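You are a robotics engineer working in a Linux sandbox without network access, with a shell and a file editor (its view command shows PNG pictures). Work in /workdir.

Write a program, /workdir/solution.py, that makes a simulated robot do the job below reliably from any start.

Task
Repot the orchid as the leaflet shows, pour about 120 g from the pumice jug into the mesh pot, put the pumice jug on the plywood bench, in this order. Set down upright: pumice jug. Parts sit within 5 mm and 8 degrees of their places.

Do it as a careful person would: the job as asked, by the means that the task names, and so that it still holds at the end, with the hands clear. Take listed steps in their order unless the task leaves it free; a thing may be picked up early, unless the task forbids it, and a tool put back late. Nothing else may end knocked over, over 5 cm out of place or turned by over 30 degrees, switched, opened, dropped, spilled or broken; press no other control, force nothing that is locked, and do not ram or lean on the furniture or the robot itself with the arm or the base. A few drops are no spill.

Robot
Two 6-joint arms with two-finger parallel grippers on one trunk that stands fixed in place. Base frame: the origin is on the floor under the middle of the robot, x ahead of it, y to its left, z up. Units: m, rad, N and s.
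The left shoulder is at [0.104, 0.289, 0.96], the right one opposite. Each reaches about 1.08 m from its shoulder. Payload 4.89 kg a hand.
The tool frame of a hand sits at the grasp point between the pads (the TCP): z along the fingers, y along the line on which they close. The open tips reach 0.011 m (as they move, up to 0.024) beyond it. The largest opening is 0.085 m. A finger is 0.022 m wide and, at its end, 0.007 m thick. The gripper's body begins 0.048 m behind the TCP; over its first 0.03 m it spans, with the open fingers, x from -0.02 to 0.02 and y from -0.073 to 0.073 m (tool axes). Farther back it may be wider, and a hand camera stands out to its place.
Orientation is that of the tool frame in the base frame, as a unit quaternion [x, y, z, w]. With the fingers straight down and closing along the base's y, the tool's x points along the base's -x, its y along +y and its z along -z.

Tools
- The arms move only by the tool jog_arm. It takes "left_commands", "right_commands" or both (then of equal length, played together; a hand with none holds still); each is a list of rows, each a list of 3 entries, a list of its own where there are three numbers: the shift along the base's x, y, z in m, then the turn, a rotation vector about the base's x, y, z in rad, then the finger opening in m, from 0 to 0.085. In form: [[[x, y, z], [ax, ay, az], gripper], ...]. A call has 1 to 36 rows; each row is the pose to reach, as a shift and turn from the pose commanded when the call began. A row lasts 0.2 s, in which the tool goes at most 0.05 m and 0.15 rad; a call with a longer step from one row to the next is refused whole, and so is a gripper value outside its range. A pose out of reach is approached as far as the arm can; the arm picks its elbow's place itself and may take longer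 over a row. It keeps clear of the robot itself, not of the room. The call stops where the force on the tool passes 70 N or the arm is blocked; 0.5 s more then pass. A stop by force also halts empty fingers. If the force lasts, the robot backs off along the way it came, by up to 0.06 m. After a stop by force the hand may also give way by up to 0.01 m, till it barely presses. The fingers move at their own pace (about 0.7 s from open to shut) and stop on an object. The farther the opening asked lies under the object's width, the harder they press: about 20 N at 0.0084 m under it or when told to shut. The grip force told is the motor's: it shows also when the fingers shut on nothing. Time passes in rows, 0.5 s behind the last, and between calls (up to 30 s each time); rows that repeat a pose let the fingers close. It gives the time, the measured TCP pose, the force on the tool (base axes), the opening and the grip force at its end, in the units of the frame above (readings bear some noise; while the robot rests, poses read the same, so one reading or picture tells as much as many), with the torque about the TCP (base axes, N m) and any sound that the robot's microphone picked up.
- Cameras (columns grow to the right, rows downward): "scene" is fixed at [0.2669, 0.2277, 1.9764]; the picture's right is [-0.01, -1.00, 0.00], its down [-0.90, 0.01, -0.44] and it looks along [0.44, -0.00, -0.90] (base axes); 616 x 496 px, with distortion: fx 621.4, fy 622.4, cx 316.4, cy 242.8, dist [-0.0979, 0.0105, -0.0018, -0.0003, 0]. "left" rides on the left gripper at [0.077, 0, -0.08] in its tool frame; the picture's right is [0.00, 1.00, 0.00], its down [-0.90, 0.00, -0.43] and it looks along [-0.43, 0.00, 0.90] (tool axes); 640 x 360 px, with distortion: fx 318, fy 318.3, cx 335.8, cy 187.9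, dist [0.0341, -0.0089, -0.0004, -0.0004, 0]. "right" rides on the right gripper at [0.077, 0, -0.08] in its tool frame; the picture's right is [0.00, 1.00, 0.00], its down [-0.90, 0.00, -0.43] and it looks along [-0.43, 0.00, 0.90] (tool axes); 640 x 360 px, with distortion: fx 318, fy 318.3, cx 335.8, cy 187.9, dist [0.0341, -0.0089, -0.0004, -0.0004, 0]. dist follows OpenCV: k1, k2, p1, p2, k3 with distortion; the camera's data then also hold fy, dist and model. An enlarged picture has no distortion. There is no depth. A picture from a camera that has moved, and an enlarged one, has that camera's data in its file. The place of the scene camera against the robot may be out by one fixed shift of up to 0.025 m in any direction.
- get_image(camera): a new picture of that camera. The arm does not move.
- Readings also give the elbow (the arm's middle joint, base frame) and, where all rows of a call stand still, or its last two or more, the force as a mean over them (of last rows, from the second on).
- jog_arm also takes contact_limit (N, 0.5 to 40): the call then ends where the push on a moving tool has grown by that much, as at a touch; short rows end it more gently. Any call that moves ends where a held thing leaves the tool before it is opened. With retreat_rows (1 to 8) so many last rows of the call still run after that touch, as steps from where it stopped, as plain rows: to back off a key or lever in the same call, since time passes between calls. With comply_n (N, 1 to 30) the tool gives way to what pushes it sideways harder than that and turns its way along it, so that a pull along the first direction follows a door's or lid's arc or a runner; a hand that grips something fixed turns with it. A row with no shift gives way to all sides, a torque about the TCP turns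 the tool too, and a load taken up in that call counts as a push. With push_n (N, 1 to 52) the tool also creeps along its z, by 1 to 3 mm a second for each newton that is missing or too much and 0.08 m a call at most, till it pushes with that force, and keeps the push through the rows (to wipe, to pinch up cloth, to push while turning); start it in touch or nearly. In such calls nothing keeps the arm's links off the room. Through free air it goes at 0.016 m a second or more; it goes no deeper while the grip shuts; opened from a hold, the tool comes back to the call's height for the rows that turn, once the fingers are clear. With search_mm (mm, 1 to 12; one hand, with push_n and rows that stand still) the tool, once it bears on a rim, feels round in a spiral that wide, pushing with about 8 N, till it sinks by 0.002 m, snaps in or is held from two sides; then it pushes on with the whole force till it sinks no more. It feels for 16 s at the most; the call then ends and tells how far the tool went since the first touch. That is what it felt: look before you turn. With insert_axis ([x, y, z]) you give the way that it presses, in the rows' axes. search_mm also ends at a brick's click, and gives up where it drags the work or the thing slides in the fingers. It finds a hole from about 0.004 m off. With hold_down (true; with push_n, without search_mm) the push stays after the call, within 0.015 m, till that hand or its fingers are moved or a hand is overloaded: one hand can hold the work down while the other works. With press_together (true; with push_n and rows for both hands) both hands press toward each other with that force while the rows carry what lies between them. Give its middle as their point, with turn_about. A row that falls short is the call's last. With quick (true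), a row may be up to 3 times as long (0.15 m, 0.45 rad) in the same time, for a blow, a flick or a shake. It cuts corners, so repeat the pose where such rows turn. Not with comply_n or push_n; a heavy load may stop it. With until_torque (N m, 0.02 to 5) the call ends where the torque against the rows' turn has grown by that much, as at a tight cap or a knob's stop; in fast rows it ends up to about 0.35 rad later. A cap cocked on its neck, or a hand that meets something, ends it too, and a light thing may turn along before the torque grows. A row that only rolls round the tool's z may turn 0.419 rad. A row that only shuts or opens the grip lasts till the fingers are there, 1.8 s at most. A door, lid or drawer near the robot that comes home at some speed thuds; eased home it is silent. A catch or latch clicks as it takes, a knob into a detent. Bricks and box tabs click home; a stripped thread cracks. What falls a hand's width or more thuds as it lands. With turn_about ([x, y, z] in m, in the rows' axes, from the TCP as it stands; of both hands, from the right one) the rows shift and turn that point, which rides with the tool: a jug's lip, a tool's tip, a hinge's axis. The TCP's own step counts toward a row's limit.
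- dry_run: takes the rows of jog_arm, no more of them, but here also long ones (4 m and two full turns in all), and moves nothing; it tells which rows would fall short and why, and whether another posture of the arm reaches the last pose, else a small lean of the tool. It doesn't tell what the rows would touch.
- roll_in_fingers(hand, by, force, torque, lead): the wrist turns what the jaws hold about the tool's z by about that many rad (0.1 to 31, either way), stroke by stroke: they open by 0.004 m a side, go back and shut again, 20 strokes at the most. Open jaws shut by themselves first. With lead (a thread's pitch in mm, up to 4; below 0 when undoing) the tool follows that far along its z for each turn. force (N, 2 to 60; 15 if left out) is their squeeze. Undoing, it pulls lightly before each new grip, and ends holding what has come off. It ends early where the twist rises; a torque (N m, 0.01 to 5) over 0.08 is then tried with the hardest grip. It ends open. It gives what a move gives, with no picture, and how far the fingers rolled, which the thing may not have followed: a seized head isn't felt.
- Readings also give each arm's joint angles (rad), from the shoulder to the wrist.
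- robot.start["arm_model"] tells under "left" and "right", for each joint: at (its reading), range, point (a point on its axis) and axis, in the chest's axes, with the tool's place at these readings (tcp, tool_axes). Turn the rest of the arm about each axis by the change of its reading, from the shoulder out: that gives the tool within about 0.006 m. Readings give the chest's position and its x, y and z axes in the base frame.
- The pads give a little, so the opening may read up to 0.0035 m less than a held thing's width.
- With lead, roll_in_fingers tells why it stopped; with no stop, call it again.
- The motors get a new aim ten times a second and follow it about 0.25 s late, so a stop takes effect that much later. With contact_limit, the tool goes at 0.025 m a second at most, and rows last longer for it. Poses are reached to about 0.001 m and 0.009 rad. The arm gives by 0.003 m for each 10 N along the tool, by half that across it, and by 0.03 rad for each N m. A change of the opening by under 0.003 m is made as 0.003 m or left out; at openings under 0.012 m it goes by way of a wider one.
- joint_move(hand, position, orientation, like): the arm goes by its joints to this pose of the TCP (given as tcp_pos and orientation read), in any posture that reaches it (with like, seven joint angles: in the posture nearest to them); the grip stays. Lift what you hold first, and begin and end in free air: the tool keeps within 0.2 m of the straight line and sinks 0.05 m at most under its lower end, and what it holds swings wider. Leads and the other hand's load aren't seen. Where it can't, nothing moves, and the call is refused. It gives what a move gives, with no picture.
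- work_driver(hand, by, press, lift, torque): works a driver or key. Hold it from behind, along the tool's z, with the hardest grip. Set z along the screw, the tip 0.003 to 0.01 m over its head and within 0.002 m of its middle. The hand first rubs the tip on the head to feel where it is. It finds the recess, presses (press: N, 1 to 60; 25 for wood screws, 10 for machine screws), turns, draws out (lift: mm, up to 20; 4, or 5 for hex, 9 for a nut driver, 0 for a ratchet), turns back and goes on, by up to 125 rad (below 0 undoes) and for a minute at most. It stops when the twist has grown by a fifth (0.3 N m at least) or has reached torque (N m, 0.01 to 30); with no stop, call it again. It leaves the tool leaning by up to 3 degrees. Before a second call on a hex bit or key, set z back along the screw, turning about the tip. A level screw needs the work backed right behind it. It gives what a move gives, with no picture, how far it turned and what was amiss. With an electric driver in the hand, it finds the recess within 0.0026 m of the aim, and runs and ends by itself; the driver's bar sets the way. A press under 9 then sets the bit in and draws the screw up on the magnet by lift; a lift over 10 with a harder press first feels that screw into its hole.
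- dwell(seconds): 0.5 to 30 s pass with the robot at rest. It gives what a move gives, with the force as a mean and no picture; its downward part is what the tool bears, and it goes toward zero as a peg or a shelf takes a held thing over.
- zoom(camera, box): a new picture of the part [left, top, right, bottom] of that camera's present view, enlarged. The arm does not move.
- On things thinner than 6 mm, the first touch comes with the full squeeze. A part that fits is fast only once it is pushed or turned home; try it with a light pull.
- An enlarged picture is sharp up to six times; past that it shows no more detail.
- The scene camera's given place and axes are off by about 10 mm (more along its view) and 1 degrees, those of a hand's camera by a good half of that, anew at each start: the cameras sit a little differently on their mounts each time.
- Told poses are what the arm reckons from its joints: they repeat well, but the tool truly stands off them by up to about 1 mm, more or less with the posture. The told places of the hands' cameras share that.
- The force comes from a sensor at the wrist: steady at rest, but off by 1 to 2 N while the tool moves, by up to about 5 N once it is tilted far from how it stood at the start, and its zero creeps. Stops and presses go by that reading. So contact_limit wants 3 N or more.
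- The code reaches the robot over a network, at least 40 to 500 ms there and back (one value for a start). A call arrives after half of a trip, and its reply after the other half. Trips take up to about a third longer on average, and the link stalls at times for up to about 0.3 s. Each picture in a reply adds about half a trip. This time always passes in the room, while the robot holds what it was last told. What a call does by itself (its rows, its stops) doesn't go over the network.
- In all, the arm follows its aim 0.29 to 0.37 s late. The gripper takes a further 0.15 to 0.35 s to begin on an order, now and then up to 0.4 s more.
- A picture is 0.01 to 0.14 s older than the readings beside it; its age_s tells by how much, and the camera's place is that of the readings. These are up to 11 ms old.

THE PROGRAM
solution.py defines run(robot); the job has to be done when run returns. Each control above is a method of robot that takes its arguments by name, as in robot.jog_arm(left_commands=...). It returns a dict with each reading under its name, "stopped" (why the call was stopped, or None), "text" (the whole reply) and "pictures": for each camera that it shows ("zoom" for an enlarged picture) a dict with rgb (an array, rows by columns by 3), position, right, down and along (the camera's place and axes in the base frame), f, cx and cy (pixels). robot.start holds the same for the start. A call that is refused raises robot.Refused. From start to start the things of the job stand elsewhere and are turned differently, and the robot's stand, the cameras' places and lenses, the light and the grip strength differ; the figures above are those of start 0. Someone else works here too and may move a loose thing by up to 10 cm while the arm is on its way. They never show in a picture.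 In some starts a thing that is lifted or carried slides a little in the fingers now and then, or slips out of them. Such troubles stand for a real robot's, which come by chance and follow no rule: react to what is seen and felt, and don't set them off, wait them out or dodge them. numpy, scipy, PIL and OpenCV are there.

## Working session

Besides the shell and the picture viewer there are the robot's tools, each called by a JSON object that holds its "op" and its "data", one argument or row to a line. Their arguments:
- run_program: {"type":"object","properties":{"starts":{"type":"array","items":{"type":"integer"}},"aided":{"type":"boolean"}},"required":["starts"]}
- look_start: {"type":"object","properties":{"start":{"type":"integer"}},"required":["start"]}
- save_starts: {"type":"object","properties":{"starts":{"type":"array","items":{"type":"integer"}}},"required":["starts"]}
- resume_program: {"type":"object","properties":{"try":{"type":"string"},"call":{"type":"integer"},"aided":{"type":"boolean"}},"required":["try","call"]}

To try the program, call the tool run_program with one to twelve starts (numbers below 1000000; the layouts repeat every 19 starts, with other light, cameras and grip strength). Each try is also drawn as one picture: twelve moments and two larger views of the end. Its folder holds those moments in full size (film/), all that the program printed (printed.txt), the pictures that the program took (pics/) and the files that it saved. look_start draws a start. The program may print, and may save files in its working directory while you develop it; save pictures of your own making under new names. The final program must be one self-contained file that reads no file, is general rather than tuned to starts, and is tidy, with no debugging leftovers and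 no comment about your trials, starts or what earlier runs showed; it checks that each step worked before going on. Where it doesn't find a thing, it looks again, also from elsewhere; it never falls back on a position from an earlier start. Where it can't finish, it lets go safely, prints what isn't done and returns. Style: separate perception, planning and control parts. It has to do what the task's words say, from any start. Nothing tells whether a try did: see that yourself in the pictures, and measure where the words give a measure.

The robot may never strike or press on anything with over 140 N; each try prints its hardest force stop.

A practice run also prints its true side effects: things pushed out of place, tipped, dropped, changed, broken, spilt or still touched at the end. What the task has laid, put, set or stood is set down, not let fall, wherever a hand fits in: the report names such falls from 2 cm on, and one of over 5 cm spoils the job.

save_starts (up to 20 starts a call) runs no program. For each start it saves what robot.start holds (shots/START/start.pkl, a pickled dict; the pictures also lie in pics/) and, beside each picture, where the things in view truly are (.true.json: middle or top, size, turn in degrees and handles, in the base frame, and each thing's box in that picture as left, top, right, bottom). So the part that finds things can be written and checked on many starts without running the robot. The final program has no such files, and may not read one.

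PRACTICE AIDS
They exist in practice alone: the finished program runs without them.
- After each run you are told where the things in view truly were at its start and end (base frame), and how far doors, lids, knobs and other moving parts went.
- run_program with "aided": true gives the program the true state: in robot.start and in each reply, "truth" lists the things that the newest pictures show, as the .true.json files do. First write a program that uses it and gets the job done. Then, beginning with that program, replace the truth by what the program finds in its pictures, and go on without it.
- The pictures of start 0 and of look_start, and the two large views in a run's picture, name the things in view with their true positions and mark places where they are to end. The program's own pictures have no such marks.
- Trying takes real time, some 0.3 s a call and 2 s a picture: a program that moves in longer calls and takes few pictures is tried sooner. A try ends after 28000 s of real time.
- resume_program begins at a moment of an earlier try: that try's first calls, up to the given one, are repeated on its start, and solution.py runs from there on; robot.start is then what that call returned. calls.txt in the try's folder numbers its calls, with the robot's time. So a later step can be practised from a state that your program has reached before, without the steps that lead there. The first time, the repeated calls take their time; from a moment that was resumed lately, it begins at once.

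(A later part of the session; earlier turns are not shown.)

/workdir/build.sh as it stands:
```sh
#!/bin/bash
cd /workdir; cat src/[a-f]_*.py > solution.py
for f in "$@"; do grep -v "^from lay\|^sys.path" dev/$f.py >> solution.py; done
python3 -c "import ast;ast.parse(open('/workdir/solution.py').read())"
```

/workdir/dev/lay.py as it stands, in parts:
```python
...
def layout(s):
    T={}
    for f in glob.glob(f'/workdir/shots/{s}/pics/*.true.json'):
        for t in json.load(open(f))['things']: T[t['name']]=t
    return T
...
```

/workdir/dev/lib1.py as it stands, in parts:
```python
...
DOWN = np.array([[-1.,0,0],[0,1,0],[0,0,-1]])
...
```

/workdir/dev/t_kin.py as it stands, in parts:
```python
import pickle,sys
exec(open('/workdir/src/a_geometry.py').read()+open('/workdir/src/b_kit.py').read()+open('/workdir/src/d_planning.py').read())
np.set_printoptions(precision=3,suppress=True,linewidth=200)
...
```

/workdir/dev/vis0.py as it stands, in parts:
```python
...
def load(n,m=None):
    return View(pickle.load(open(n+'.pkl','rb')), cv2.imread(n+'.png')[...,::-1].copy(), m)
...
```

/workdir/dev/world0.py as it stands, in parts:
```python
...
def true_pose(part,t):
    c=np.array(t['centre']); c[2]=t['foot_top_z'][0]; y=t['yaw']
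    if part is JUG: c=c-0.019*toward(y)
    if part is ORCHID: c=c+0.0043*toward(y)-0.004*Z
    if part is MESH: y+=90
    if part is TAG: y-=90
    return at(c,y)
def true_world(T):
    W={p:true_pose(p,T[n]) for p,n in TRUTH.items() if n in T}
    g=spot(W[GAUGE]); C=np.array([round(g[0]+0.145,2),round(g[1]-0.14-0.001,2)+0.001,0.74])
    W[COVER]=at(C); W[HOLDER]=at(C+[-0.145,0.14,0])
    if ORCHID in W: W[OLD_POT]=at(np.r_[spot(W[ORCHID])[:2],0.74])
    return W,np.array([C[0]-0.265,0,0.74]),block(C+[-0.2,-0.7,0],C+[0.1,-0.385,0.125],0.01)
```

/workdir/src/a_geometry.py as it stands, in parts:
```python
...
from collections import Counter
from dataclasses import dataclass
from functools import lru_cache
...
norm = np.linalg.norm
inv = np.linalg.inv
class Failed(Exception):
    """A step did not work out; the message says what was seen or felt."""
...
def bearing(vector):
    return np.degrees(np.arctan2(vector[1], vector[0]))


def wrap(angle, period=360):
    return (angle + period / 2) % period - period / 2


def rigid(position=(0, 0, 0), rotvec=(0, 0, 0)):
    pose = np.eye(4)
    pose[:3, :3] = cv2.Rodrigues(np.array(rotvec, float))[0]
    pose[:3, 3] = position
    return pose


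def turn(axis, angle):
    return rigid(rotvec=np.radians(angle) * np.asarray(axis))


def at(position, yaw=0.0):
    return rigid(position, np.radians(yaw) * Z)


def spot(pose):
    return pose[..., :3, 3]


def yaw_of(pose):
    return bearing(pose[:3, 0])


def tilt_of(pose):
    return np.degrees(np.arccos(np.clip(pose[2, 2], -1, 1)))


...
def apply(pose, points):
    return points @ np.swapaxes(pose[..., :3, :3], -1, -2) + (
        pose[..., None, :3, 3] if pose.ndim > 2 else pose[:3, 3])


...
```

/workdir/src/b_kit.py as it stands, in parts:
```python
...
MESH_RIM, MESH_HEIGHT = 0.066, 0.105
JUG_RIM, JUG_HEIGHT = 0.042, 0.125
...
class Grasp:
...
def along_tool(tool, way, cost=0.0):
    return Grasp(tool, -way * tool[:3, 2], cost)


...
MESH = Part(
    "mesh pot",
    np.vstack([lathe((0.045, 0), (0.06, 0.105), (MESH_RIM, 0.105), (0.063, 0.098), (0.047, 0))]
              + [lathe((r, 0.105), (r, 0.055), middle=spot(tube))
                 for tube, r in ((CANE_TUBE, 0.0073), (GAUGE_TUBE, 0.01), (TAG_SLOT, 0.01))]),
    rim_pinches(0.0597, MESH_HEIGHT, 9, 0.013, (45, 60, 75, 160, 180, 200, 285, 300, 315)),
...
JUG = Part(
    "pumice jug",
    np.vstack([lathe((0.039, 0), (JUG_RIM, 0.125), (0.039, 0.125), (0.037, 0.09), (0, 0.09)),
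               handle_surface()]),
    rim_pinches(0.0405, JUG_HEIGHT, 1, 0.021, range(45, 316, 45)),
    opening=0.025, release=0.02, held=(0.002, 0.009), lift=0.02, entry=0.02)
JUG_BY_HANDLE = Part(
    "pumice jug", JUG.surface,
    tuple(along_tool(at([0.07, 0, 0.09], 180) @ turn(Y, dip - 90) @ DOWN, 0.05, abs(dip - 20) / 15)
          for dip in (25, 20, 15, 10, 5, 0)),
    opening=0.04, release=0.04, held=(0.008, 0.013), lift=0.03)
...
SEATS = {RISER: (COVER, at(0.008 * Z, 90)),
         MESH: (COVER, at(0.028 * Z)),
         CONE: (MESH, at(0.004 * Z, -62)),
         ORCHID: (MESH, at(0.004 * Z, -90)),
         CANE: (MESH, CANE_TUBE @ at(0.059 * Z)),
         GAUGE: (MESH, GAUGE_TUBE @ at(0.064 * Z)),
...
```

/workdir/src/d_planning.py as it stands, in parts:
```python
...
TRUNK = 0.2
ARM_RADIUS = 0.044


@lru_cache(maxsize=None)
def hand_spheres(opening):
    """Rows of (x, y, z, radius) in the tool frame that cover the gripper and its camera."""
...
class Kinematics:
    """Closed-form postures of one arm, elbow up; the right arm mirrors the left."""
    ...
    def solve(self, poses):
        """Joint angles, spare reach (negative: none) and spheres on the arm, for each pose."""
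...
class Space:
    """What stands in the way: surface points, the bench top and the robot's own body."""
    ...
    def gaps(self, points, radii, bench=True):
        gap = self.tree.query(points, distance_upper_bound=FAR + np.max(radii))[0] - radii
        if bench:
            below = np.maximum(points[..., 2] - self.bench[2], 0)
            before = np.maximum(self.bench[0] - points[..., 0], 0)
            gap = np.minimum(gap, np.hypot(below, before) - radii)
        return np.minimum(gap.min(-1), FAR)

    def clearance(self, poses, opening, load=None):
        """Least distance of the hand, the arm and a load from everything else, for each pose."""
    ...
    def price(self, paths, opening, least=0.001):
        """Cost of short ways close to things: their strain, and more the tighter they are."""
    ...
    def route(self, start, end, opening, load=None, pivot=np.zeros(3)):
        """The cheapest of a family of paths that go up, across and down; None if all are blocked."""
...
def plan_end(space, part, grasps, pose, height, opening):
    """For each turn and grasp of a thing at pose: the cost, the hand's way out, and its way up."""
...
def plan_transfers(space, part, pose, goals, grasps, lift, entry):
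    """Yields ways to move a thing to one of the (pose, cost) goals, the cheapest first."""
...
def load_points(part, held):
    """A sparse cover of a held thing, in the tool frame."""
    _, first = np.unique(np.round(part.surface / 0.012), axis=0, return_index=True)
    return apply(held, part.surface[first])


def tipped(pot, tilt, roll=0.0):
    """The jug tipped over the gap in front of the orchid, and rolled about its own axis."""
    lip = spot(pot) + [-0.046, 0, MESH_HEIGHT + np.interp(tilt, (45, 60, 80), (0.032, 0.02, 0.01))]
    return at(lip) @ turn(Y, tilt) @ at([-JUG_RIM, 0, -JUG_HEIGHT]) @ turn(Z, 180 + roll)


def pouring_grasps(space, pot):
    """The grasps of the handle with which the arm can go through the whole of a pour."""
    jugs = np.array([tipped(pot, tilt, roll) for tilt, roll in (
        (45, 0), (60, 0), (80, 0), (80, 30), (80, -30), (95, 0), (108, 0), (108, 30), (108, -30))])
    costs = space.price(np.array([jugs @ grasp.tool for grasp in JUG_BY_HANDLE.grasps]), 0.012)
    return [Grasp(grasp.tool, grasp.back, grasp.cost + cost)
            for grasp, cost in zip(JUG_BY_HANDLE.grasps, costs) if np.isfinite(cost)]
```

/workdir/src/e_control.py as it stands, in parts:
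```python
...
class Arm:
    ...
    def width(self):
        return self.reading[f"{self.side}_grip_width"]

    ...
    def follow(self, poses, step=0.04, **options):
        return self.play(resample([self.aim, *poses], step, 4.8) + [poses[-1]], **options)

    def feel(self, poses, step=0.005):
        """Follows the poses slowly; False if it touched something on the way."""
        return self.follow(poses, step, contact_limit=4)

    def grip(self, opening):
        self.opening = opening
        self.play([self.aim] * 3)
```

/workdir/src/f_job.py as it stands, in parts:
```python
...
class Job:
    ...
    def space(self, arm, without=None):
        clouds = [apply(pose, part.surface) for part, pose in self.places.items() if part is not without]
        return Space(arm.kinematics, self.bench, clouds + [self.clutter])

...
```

```bash
cd /workdir; cat > dev/t_dbg.py <<'E'
exec(''.join(open(f'/workdir/{f}.py').read() for f in ('src/a_geometry','src/b_kit','src/d_planning','dev/world0')))
def why(sp,poses,op):
    h=hand_spheres(op); j,spare,arm=sp.arm.solve(poses)
    return 'spare %.3f hand %.3f arm %.3f all %.3f'%(spare.min(),sp.gaps(apply(poses,h[:,:3]),h[:,3]).min(),sp.gaps(arm,0.044).min(),sp.clearance(poses,op).min())
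for s in (10,12,7):
    st=pickle.load(open(f'/workdir/shots/{s}/start.pkl','rb')); K=Kinematics(st,'left'); T=layout(s)
    W,bench,cl=true_world(T)
    for p,(h,P) in SEATS.items(): W[p]=W[h]@P
    sp=Space(K,bench,[cl]+[apply(P,p.surface) for p,P in W.items() if p is not JUG])
    for g in JUG_BY_HANDLE.grasps[2::3]:
      for t,r in ((45,0),(80,30),(80,-30),(108,0),(108,30),(108,-30)):
        P=(tipped(W[MESH],t,r)@g.tool)[None]; print(s,round(tilt_of(g.tool)-90),t,r,why(sp,P,0.012),K.solve(P)[0][0].round(1))
E
python3 dev/t_dbg.py
```

```text
10 15 45 0 spare 0.150 hand 0.030 arm 0.030 all 0.030 [0.2 0.2 2.1 2.8 1.7 0.1]
10 15 80 30 spare 0.129 hand 0.030 arm 0.030 all 0.030 [0.3 0.6 1.2 1.5 2.  0.5]
10 15 80 -30 spare 0.133 hand 0.025 arm 0.030 all 0.025 [-0.1  0.4  1.5  1.8  1.1 -0.3]
10 15 108 0 spare 0.016 hand -0.004 arm 0.030 all -0.004 [0.1 1.  0.4 0.8 1.5 0.1]
10 15 108 30 spare -0.019 hand -0.003 arm 0.030 all -0.003 [0.3 1.2 0.  0.5 1.9 0.4]
10 15 108 -30 spare 0.059 hand -0.010 arm 0.030 all -0.010 [-0.1  0.8  0.8  1.   1.1 -0.2]
10 0 45 0 spare 0.123 hand 0.030 arm 0.030 all 0.030 [0.2 0.3 2.2 3.3 1.7 0.1]
10 0 80 30 spare 0.120 hand 0.030 arm 0.030 all 0.030 [0.4 0.5 1.4 1.9 2.1 0.4]
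10 0 80 -30 spare 0.122 hand 0.030 arm 0.030 all 0.030 [-0.1  0.3  1.8  2.2  1.  -0.2]
10 0 108 0 spare 0.077 hand 0.003 arm 0.030 all 0.003 [0.1 0.7 0.9 1.3 1.5 0.1]
10 0 108 30 spare 0.041 hand 0.007 arm 0.030 all 0.007 [0.3 0.9 0.7 1.1 2.  0.3]
10 0 108 -30 spare 0.125 hand 0.003 arm 0.030 all 0.003 [-0.1  0.6  1.1  1.4  1.1 -0.1]
12 15 45 0 spare 0.208 hand 0.030 arm 0.030 all 0.030 [0.2 0.4 1.7 2.7 1.7 0.2]
12 15 80 30 spare 0.023 hand 0.030 arm 0.030 all 0.030 [0.3 1.  0.5 1.2 2.  0.5]
12 15 80 -30 spare 0.124 hand 0.025 arm 0.030 all 0.025 [-0.   0.7  1.1  1.7  1.1 -0.2]
12 15 108 0 spare -0.087 hand -0.004 arm 0.030 all -0.004 [0.1 1.2 0.  0.7 1.5 0.1]
12 15 108 30 spare -0.126 hand -0.003 arm 0.030 all -0.003 [0.3 1.3 0.  0.6 1.9 0.4]
12 15 108 -30 spare -0.039 hand -0.010 arm 0.030 all -0.010 [-0.   1.3  0.   0.6  1.1 -0.2]
12 0 45 0 spare 0.188 hand 0.030 arm 0.030 all 0.030 [0.2 0.5 1.9 3.1 1.7 0.2]
12 0 80 30 spare 0.086 hand 0.030 arm 0.030 all 0.030 [0.4 0.8 0.9 1.7 2.1 0.4]
12 0 80 -30 spare 0.124 hand 0.030 arm 0.030 all 0.030 [-0.   0.5  1.4  2.1  1.  -0.1]
12 0 108 0 spare -0.026 hand 0.003 arm 0.030 all 0.003 [0.1 1.2 0.  0.9 1.5 0.1]
12 0 108 30 spare -0.066 hand 0.007 arm 0.030 all 0.007 [0.3 1.3 0.  0.8 2.  0.3]
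12 0 108 -30 spare 0.029 hand 0.003 arm 0.030 all 0.003 [-0.   1.   0.6  1.2  1.1 -0. ]
7 15 45 0 spare 0.118 hand 0.030 arm 0.030 all 0.030 [0.3 0.1 2.2 2.8 1.7 0.3]
7 15 80 30 spare 0.150 hand 0.030 arm 0.030 all 0.030 [0.4 0.5 1.4 1.5 2.  0.6]
7 15 80 -30 spare 0.131 hand 0.025 arm 0.030 all 0.025 [-0.   0.2  1.8  1.9  1.1 -0.2]
7 15 108 0 spare 0.092 hand -0.004 arm 0.030 all -0.004 [0.2 0.7 1.  1.1 1.5 0.1]
7 15 108 30 spare 0.042 hand -0.003 arm 0.030 all -0.003 [0.4 0.9 0.7 0.8 1.8 0.5]
7 15 108 -30 spare 0.134 hand -0.010 arm 0.030 all -0.010 [-0.   0.6  1.2  1.2  1.1 -0.2]
7 0 45 0 spare 0.092 hand 0.030 arm 0.030 all 0.030 [0.4 0.2 2.4 3.3 1.8 0.3]
7 0 80 30 spare 0.123 hand 0.030 arm 0.030 all 0.030 [0.5 0.4 1.6 1.9 2.1 0.6]
7 0 80 -30 spare 0.123 hand 0.030 arm 0.030 all 0.030 [-0.1  0.1  2.   2.3  1.  -0.1]
7 0 108 0 spare 0.149 hand 0.003 arm 0.030 all 0.003 [0.2 0.5 1.2 1.4 1.5 0.2]
7 0 108 30 spare 0.096 hand 0.007 arm 0.030 all 0.007 [0.4 0.7 1.  1.2 1.9 0.4]
7 0 108 -30 spare 0.128 hand 0.003 arm 0.030 all 0.003 [-0.   0.4  1.5  1.6  1.1 -0.1]
```

```bash
cd /workdir; cat > dev/t_dbg.py <<'E'
exec(''.join(open(f'/workdir/{f}.py').read() for f in ('src/a_geometry','src/b_kit','src/d_planning','dev/world0')))
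for s in (12,0,7):
    st=pickle.load(open(f'/workdir/shots/{s}/start.pkl','rb')); K=Kinematics(st,'left'); T=layout(s)
    W,bench,cl=true_world(T)
    for p,(h,P) in SEATS.items(): W[p]=W[h]@P
    sp=Space(K,bench,[cl]+[apply(P,p.surface) for p,P in W.items() if p is not JUG])
    for h in (0.09,0.065,0.045):
      o=[]
      for dip in (0,10,20):
        tool=at([0.07,0,h],180)@turn(Y,dip-90)@DOWN
        for rolls in ((-30,0,30),(-50,-20,10)):
          P=np.array([tipped(W[MESH],t,r)@tool for t in (80,106) for r in rolls]); o.append('%3.0f/%3.0f'%(K.solve(P)[1].min()*1000,sp.clearance(P,0.012).min()*1000))
        o.append('|')
      print(s,h,*o)
E
python3 dev/t_dbg.py; ls runs/010_start10 runs/012_start10 | head -60
```

```text
12 0.09 -56/  8 -30/  8 | -97/ -2 -71/ -2 | -135/-12 -109/-11 |
12 0.065 -38/ 21 -17/ 21 | -79/  9 -52/ 13 | -116/ -4 -90/  3 |
12 0.045 -23/ 29   4/ 29 | -64/ 15 -37/ 15 | -101/  1 -74/  5 |
0 0.09 -17/  8  -1/  8 | -57/ -2 -43/ -2 | -97/-12 -82/-11 |
0 0.065   5/ 21  19/ 21 | -38/  9 -23/ 13 | -77/ -4 -62/  3 |
0 0.045  20/ 29  34/ 29 | -23/ 15 -17/ 15 | -62/  1 -47/  5 |
7 0.09 106/  8  54/  8 |  68/ -2  68/ -2 |  35/-12  67/-11 |
7 0.065 122/ 21  54/ 21 |  85/  9  68/ 13 |  52/ -4  85/  3 |
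7 0.045 123/ 29  54/ 29 |  97/ 15  69/ 15 |  65/  1  85/  5 |
runs/010_start10:
calls.txt
film
film.png
pics
printed.txt
solution.py

runs/012_start10:
calls.txt
film
film.png
j0.pkl
j0.png
j1.pkl
j1.png
j2.pkl
j2.png
j3.pkl
j3.png
j4.pkl
j4.png
j5.pkl
j5.png
j6.pkl
j6.png
p45.pkl
p45.png
p55.pkl
p55.png
p60.pkl
p60.png
p65.pkl
p65.png
p70.pkl
p70.png
p75.pkl
p75.png
p80.pkl
p80.png
p85.pkl
p85.png
p90.pkl
p90.png
p95.pkl
p95.png
pics
printed.txt
solution.py
```

```bash
cd /workdir; sed -i 's/for rolls in ((-30,0,30),(-50,-20,10))/for rolls in ((-55,-30,-5),(-65,-40,-15),(-75,-50,-25))/; s/for t in (80,106)/for t in (60,80,106)/; s/(0.09,0.065,0.045)/(0.09,0.075,0.065)/; s/in (12,0,7)/in (12,0,14,10,7)/' dev/t_dbg.py; python3 dev/t_dbg.py
```

```text
12 0.09 -17/  8  -9/  5 -32/  8 | -48/ -2 -31/ -4 -17/ -2 | -87/-12 -72/-12 -57/-11 |
12 0.075   6/ 18  -9/ 10 -32/ 20 | -36/  6 -19/ -2  -2/  9 | -75/ -7 -60/-14 -44/ -1 |
12 0.065  14/ 21  -9/ 12 -32/ 21 | -28/  9 -17/  0  -2/ 13 | -67/ -4 -52/-14 -36/  1 |
0 0.09  14/  8  -3/  5 -15/  8 | -29/ -2 -19/ -4 -17/ -2 | -70/-12 -60/-12 -51/-11 |
0 0.075  20/ 18  -2/ 10 -14/ 20 | -17/  6 -17/ -2   4/  9 | -57/ -7 -48/-14 -39/ -1 |
0 0.065  20/ 21  -2/ 12 -13/ 21 | -17/  9   1/  0  12/ 13 | -49/ -4 -40/-14 -30/  1 |
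14 0.09  20/  8  -6/  5 -21/  8 |   9/ -2  21/ -4  10/ -2 | -31/-12 -18/-12 -17/-11 |
14 0.075  20/ 18  -6/ 10 -20/ 20 |  20/  6  21/ -2  11/  9 | -19/ -7 -17/-14   7/ -1 |
14 0.065  20/ 21  -5/ 12 -19/ 21 |  28/  9  22/  0  11/ 13 | -17/ -4   2/-14  15/  1 |
10 0.09  20/  8  -4/  5 -17/  8 |  42/ -2  23/ -4  14/ -2 |  15/-12  29/-12  42/-11 |
10 0.075  20/ 18  -4/ 10 -15/ 20 |  42/  6  24/ -2  15/  9 |  27/ -7  41/-14  44/ -1 |
10 0.065  20/ 21  -3/ 12 -14/ 21 |  42/  9  24/  0  16/ 13 |  35/ -4  48/-14  44/  1 |
7 0.09  20/  8  -6/  5 -19/  8 |  40/ -2  20/ -4  10/ -2 |  63/-12  47/-12  38/-11 |
7 0.075  20/ 18  -5/ 10 -18/ 20 |  41/  6  21/ -2  11/  9 |  63/ -7  48/-14  39/ -1 |
7 0.065  20/ 21  -5/ 12 -17/ 21 |  41/  9  22/  0  12/ 13 |  63/ -4  48/-14  40/  1 |
```

```bash
cd /workdir; python3 - <<'E'
k=open('src/b_kit.py').read()
k=k.replace('''    tuple(along_tool(at([0.07, 0, 0.09], 180) @ turn(Y, dip - 90) @ DOWN, 0.05, abs(dip - 20) / 15)
          for dip in (25, 20, 15, 10, 5, 0)),''','''    tuple(along_tool(at([0.073, 0, 0.072], 180) @ turn(Y, dip - 90) @ DOWN, 0.045)
          for dip in (20, 15, 10, 5, 0)),''')
open('src/b_kit.py','w').write(k)
p=open('src/d_planning.py').read()
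p=p[:p.index("def tipped(")]+'''def tipped(pot, tilt, roll=0.0):
    """The jug tipped over the gap in front of the orchid, and rolled about its own axis."""
    lip = spot(pot) + [-0.046, 0, MESH_HEIGHT + np.interp(tilt, (45, 60, 80), (0.032, 0.02, 0.01))]
    return at(lip) @ turn(Y, tilt) @ at([-JUG_RIM, 0, -JUG_HEIGHT]) @ turn(Z, 150 + roll)


def pouring_grasps(space, pot):
    """The grasps of the handle with which the arm can go through the whole of a pour."""
    jugs = np.array([tipped(pot, tilt, roll) for tilt, roll in (
        (45, 0), (60, 0), (80, 0), (80, ROLL), (80, -ROLL), (STEEPEST, -ROLL), (STEEPEST, ROLL))])
    costs = space.price(np.array([jugs @ grasp.tool for grasp in JUG_BY_HANDLE.grasps]), 0.012)
    return [Grasp(grasp.tool, grasp.back, cost)
            for grasp, cost in zip(JUG_BY_HANDLE.grasps, costs) if np.isfinite(cost)]


def free_places(space, part, near):
    """Places on the front of the bench with room all round, each with a cost for the way there."""
    places = np.array([[space.bench[0] + x, near[1] + y, space.bench[2]]
                       for x in (0.09, 0.115, 0.14, 0.18, 0.22) for y in np.arange(-0.12, 0.31, 0.03)])
    room = space.tree.query(places + 0.02 * Z)[0] - np.sort(norm(part.surface[:, :2], axis=1))[
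        len(part.surface) * 3 // 4]
    return [(place, 3 * norm(place - near) + 40 * max(0, 0.05 - gap))
            for place, gap in zip(places, room) if gap > 0.03]


def jug_stations(space, jug, grasps):
    """Poses of the jug in which its handle can be taken for pouring, the best first."""
    stations = []
    for (place, cost), aside in product(free_places(space, JUG, spot(jug)), (-40, -20, 0, 20, 40)):
        pose = at(place, bearing(space.arm.base - place) + aside)
        taking = plan_end(space, JUG_BY_HANDLE, grasps, pose, JUG_BY_HANDLE.lift, JUG_BY_HANDLE.opening)[0]
        stations.append((pose, cost + abs(aside) / 80 + np.min(taking + [grasp.cost for grasp in grasps])))
    return sorted((station for station in stations if np.isfinite(station[1])), key=lambda pair: pair[1])
'''
p=p.replace("ARM_RADIUS = 0.044\n","ARM_RADIUS = 0.044\nSTEEPEST, ROLL = 106, 25\n")
open('src/d_planning.py','w').write(p)
E
cat > dev/t_pour.py <<'E'
exec(''.join(open(f'/workdir/{f}.py').read() for f in ('src/a_geometry','src/b_kit','src/d_planning','dev/world0')))
for s in map(int,sys.argv[1:]):
    st=pickle.load(open(f'/workdir/shots/{s}/start.pkl','rb')); K=Kinematics(st,'left'); T=layout(s)
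    W,bench,cl=true_world(T)
    for p,(h,P) in SEATS.items(): W[p]=W[h]@P
    sp=Space(K,bench,[cl]+[apply(P,p.surface) for p,P in W.items() if p is not JUG])
    G=pouring_grasps(sp,W[MESH]); dips=[round(tilt_of(g.tool)-90) for g in G]
    t=time.time(); S=jug_stations(sp,W[JUG],G); t1=time.time()-t
    pl=next(plan_transfers(sp,JUG,W[JUG],S[:8],JUG.grasps,JUG.lift,JUG.entry),None)
    print(s,'front %.3f'%bench[0],'jug',spot(W[JUG])[:2],round(yaw_of(W[JUG])),'dips',dips,np.array([g.cost for g in G]).round(1),'direct %.1f'%plan_end(sp,JUG_BY_HANDLE,G,W[JUG],0.03,0.04)[0].min(),len(S),'%.1f'%S[0][1] if S else '',pl and (spot(pl.goal)[:2],round(yaw_of(pl.goal)),round(180-tilt_of(pl.lift[0]))),'%.1fs %.1fs'%(t1,time.time()-t-t1))
E
python3 dev/t_pour.py 0 1 2 3 4 5 6 7 8 9 10 11 12 13 14 15 16 17 18
```

```text
0 front 0.615 jug [ 0.767 -0.061] 111 dips [5, 0] [0.7 0. ] direct inf 64 0.4 (array([ 0.73 , -0.031]), 166, 1) 1.2s 0.4s
1 front 0.515 jug [0.617 0.001] -82 dips [20, 15, 10, 5, 0] [0.4 0.  0.  0.  0. ] direct inf 153 0.1 (array([0.63 , 0.001]), 144, 1) 2.2s 0.6s
2 front 0.515 jug [ 0.655 -0.101] 180 dips [20, 15, 10, 5, 0] [0.6 0.  0.  0.  0. ] direct 0.0 162 0.2 (array([ 0.605, -0.101]), 136, 1) 3.1s 0.5s
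3 front 0.465 jug [ 0.56  -0.158] 20 dips [20, 15, 10, 5, 0] [0.4 0.  0.  0.  0. ] direct inf 124 0.1 (array([ 0.555, -0.128]), 132, 1) 2.6s 0.6s
4 front 0.465 jug [ 0.594 -0.07 ] 173 dips [20, 15, 10, 5, 0] [0.4 0.  0.  0.  0. ] direct inf 114 0.4 (array([ 0.605, -0.01 ]), 162, 1) 1.6s 0.5s
5 front 0.515 jug [ 0.716 -0.149] 6 dips [20, 15, 10, 5, 0] [0.6 0.  0.  0.  0. ] direct inf 181 0.3 (array([ 0.605, -0.119]), 135, 1) 3.4s 0.3s
6 front 0.615 jug [ 0.779 -0.041] -123 dips [0] [0.6] direct inf 50 0.9 (array([ 0.705, -0.101]), 141, 1) 1.0s 0.4s
7 front 0.415 jug [ 0.463 -0.115] -119 dips [20, 15, 10, 5, 0] [0.4 0.  0.  0.  0. ] direct 3.8 91 0.5 (array([ 0.505, -0.115]), 130, 1) 2.1s 1.1s
8 front 0.415 jug [0.675 0.069] -1 dips [20, 15, 10, 5, 0] [0.4 0.  0.  0.  0. ] direct inf 70 1.2 (array([ 0.505, -0.051]), 133, 1) 1.5s 0.9s
9 front 0.415 jug [ 0.53 -0.16] 167 dips [20, 15, 10, 5, 0] [0.4 0.  0.  0.  0. ] direct inf 86 0.5 (array([ 0.505, -0.13 ]), 129, 1) 2.1s 1.5s
10 front 0.515 jug [ 0.621 -0.077] 73 dips [20, 15, 10, 5, 0] [0.4 0.  0.  0.  0. ] direct inf 158 0.0 (array([ 0.605, -0.077]), 138, 1) 2.6s 0.6s
11 front 0.515 jug [ 0.637 -0.143] 177 dips [20, 15, 10, 5, 0] [0.6 0.  0.  0.  0. ] direct 0.0 166 0.1 (array([ 0.605, -0.113]), 136, 1) 3.1s 0.5s
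12 front 0.615 jug [ 0.72  -0.125] -85 dips [0] [0.6] direct inf 49 0.7 (array([ 0.705, -0.125]), 140, 1) 1.0s 0.2s
13 front 0.515 jug [ 0.598 -0.143] -13 dips [20, 15, 10, 5, 0] [0.6 0.  0.  0.  0. ] direct inf 166 0.1 (array([ 0.605, -0.113]), 136, 1) 3.0s 0.6s
14 front 0.565 jug [ 0.687 -0.099] 88 dips [15, 10, 5, 0] [0.9 0.1 0.  0. ] direct inf 98 0.2 (array([ 0.655, -0.069]), 141, 1) 2.5s 0.5s
15 front 0.565 jug [ 0.692 -0.036] -150 dips [15, 10, 5, 0] [0.5 0.  0.  0. ] direct inf 89 0.3 (array([ 0.655, -0.036]), 143, 1) 1.9s 0.5s
16 front 0.465 jug [ 0.582 -0.137] -130 dips [20, 15, 10, 5, 0] [0.4 0.  0.  0.  0. ] direct inf 126 0.1 (array([ 0.555, -0.107]), 133, 1) 2.5s 0.5s
17 front 0.465 jug [ 0.549 -0.154] 31 dips [20, 15, 10, 5, 0] [0.4 0.  0.  0.  0. ] direct inf 124 0.1 (array([ 0.555, -0.124]), 132, 1) 2.6s 0.7s
18 front 0.615 jug [ 0.778 -0.076] 88 dips [0] [0.6] direct inf 50 0.9 (array([ 0.705, -0.106]), 141, 1) 1.0s 0.3s
```

```bash
cd /workdir; cat > src/f_job.py <<'E'


# ======================================================================================
# The job
# ======================================================================================

PARKED = at([0.45, -0.45, 1.2]) @ DOWN


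class Job:
    def __init__(self, robot):
        self.robot = robot
        self.arm, self.helper = Arm(robot, "left"), Arm(robot, "right")
        self.places = {}
        self.bench, self.clutter = None, None

    def space(self, arm, without=None):
        clouds = [apply(pose, part.surface) for part, pose in self.places.items() if part is not without]
        return Space(arm.kinematics, self.bench, clouds + [self.clutter])

    def seat(self, part):
        host, place = SEATS[part]
        return self.places[host] @ place

    def choose(self, part, goals, style=None):
        """The cheapest transfer that the hand can get to and carry out, with the way to it."""
        style = style or part
        space, whole = self.space(self.arm, part), self.space(self.arm)
        for plan in islice(plan_transfers(space, style, self.places[part], goals, style.grasps, style.lift, style.entry), 20):
            if space.route(plan.lift[-1], plan.entry[0], style.held[1], load_points(part, plan.held),
                           spot(plan.held)) is not None:
                way = whole.route(self.arm.aim, plan.approach[0], style.opening)
                if way is not None:
                    return plan, way
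        raise Failed(f"no way to move the {part.name}")

    def holds(self, part):
        return part.held[0] <= self.arm.width() <= part.held[1]

    def take(self, part, goals, style=None):
        arm, style = self.arm, style or part
        plan, way = self.choose(part, goals, style)
        arm.opening = style.opening
        if not arm.follow([*way[::2], way[-1]]):
            raise Failed(f"stopped on the way {arm.reading['stopped']} {spot(arm.pose())} {spot(way[-1])}")
        before = self.places[part]
        self.sight(part)
        shift = self.places[part] @ inv(before)
        if norm(spot(self.places[part]) - spot(before)) > 0.004:
            log("MOVED", part.name, spot(self.places[part]) - spot(before))
            return self.take(part, goals, style)
        if not arm.feel(shift @ plan.approach):
            raise Failed("touched on the way in")
        arm.grip(style.squeeze)
        if not self.holds(style):
            self.sight(part)
            raise Failed(f"gripped {part.name} {arm.width()}")
        if not arm.follow(shift @ plan.lift, 0.01) or not self.holds(style):
            self.sight(part)
            raise Failed(f"lost {part.name} lifting {arm.reading['stopped']} {spot(arm.pose()) - spot(plan.lift[0])}")
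        self.in_hand(part, plan.held, "lifted")
        return plan

    def carry(self, part, held, pose):
        arm = self.arm
        way = self.space(arm, part).route(arm.aim, pose, arm.width() + 0.002, load_points(part, held), spot(held))
        if way is None:
            raise Failed("no way to carry")
        if not arm.follow([*way[::2], way[-1]]):
            self.sight(part)
            raise Failed(f"lost {part.name} carrying {arm.reading['stopped']} {spot(arm.pose())}")
        self.in_hand(part, held, "carried")

    def put(self, part, plan, style=None):
        arm, style = self.arm, style or part
        self.carry(part, plan.held, plan.entry[0])
        seat = plan.entry[-1]
        if arm.feel([*plan.entry[:-1], at(0.005 * Z) @ seat]):
            arm.feel([at(-0.008 * Z) @ seat], 0.001)
        self.in_hand(part, plan.held, f"seated {(spot(arm.pose()) - spot(seat)) * 1000}")
        arm.grip(style.release)
        arm.follow(plan.retreat, 0.01)
        self.places[part] = plan.goal
        self.verify(part)

    def fetch_jug(self):
        space = self.space(self.arm, JUG)
        grasps = pouring_grasps(space, self.places[MESH])
        style = replace(JUG_BY_HANDLE, grasps=grasps)
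        if plan_end(space, style, grasps, self.places[JUG], style.lift, style.opening)[0].min() > 1:
            self.put(JUG, self.take(JUG, jug_stations(space, self.places[JUG], grasps)[:8]))
            self.sight(JUG)
        return self.take(JUG, [(self.places[JUG], 0)], style)

    def run(self):
        self.helper.follow([PARKED])
        self.survey()
        for part in SEATS:
            self.sight(part)
            self.put(part, self.take(part, [(self.seat(part), 0)]))
        self.sight(JUG)
        plan = self.fetch_jug()
        self.pour(plan)
        self.put(JUG, plan, JUG_BY_HANDLE)


def run(robot):
    try:
        Job(robot).run()
    except Failed as failure:
        print("Not done:", failure)
E
sed -i 's/from dataclasses import dataclass/from dataclasses import dataclass, replace/' src/a_geometry.py
cat > dev/aided.py <<'E'

def log(*a):
    with open('log.txt','a') as f: print(*a,file=f)
def _truth(job):
    T={}
    for cam in ('scene','left'):
        r=job.robot.get_image(camera=cam)
        for t in r['truth']: T[t['name']]=t
    return T
def _survey(job):
    T={}
    for p in ([0.5,0.55,1.2],[0.6,0.1,1.2]): job.arm.follow([at(p)@DOWN]); T.update(_truth(job))
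    job.places,job.bench,job.clutter=true_world(T)
def _sight(job,part):
    T=_truth(job)
    for p,n in TRUTH.items():
        if n in T:
            P=true_pose(p,T[n])
            if norm(spot(P)-spot(job.places[p]))>0.006: log('   (differs',p.name,(spot(P)-spot(job.places[p]))*1000,'tilt',T[n]['tilt'],'t',round(job.arm.reading['time']),')')
            if p is part:
                if p is CANE and P[2,3]<0.75:
                    hole=spot(job.places[HOLDER])+[0,0.05,0.02]; d=np.array(T[n]['centre'])-hole; d/=norm(d); P=rigid(np.array(T[n]['centre'])-0.1*d,np.cross(Z,d))
                job.places[p]=P
def _err(part,t,E):
    c=spot(E)+(true_pose(part,t)[2,3]*0); P=true_pose(part,t)
    if part is CANE: return ((np.array(t['centre'])-apply(E,0.1*Z))*1000).round(1),'tilt',t['tilt']
    return ((spot(P)-spot(E))*1000).round(1),'yaw',round(wrap(yaw_of(P)-yaw_of(E),part.period)),'tilt',t['tilt']
def _in_hand(job,part,held,tag):
    T=_truth(job); t=T.get(TRUTH[part])
    if t: log('  ',part.name,tag,'w',job.arm.width(),'err',*_err(part,t,job.arm.pose()@held),'t',round(job.arm.reading['time']))
def _verify(job,part):
    T=_truth(job); t=T.get(TRUTH[part]); E=job.seat(part) if part in SEATS else job.places[part]
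    if t: log(part.name,'PLACED err',*_err(part,t,E),'t',round(job.arm.reading['time']))
def _pour(job,plan):
    tool=inv(plan.held); pot=job.places[MESH]; a=job.arm
    job.carry(JUG,plan.held,tipped(pot,45)@tool)
    a.follow([tipped(pot,t)@tool for t in (60,70)]); job.in_hand(JUG,plan.held,'70')
    a.follow([tipped(pot,t)@tool for t in (60,45)])
Job.survey,Job.sight,Job.in_hand,Job.verify,Job.pour=_survey,_sight,_in_hand,_verify,_pour
E
./build.sh world0 aided
```

```text
(no output)
```

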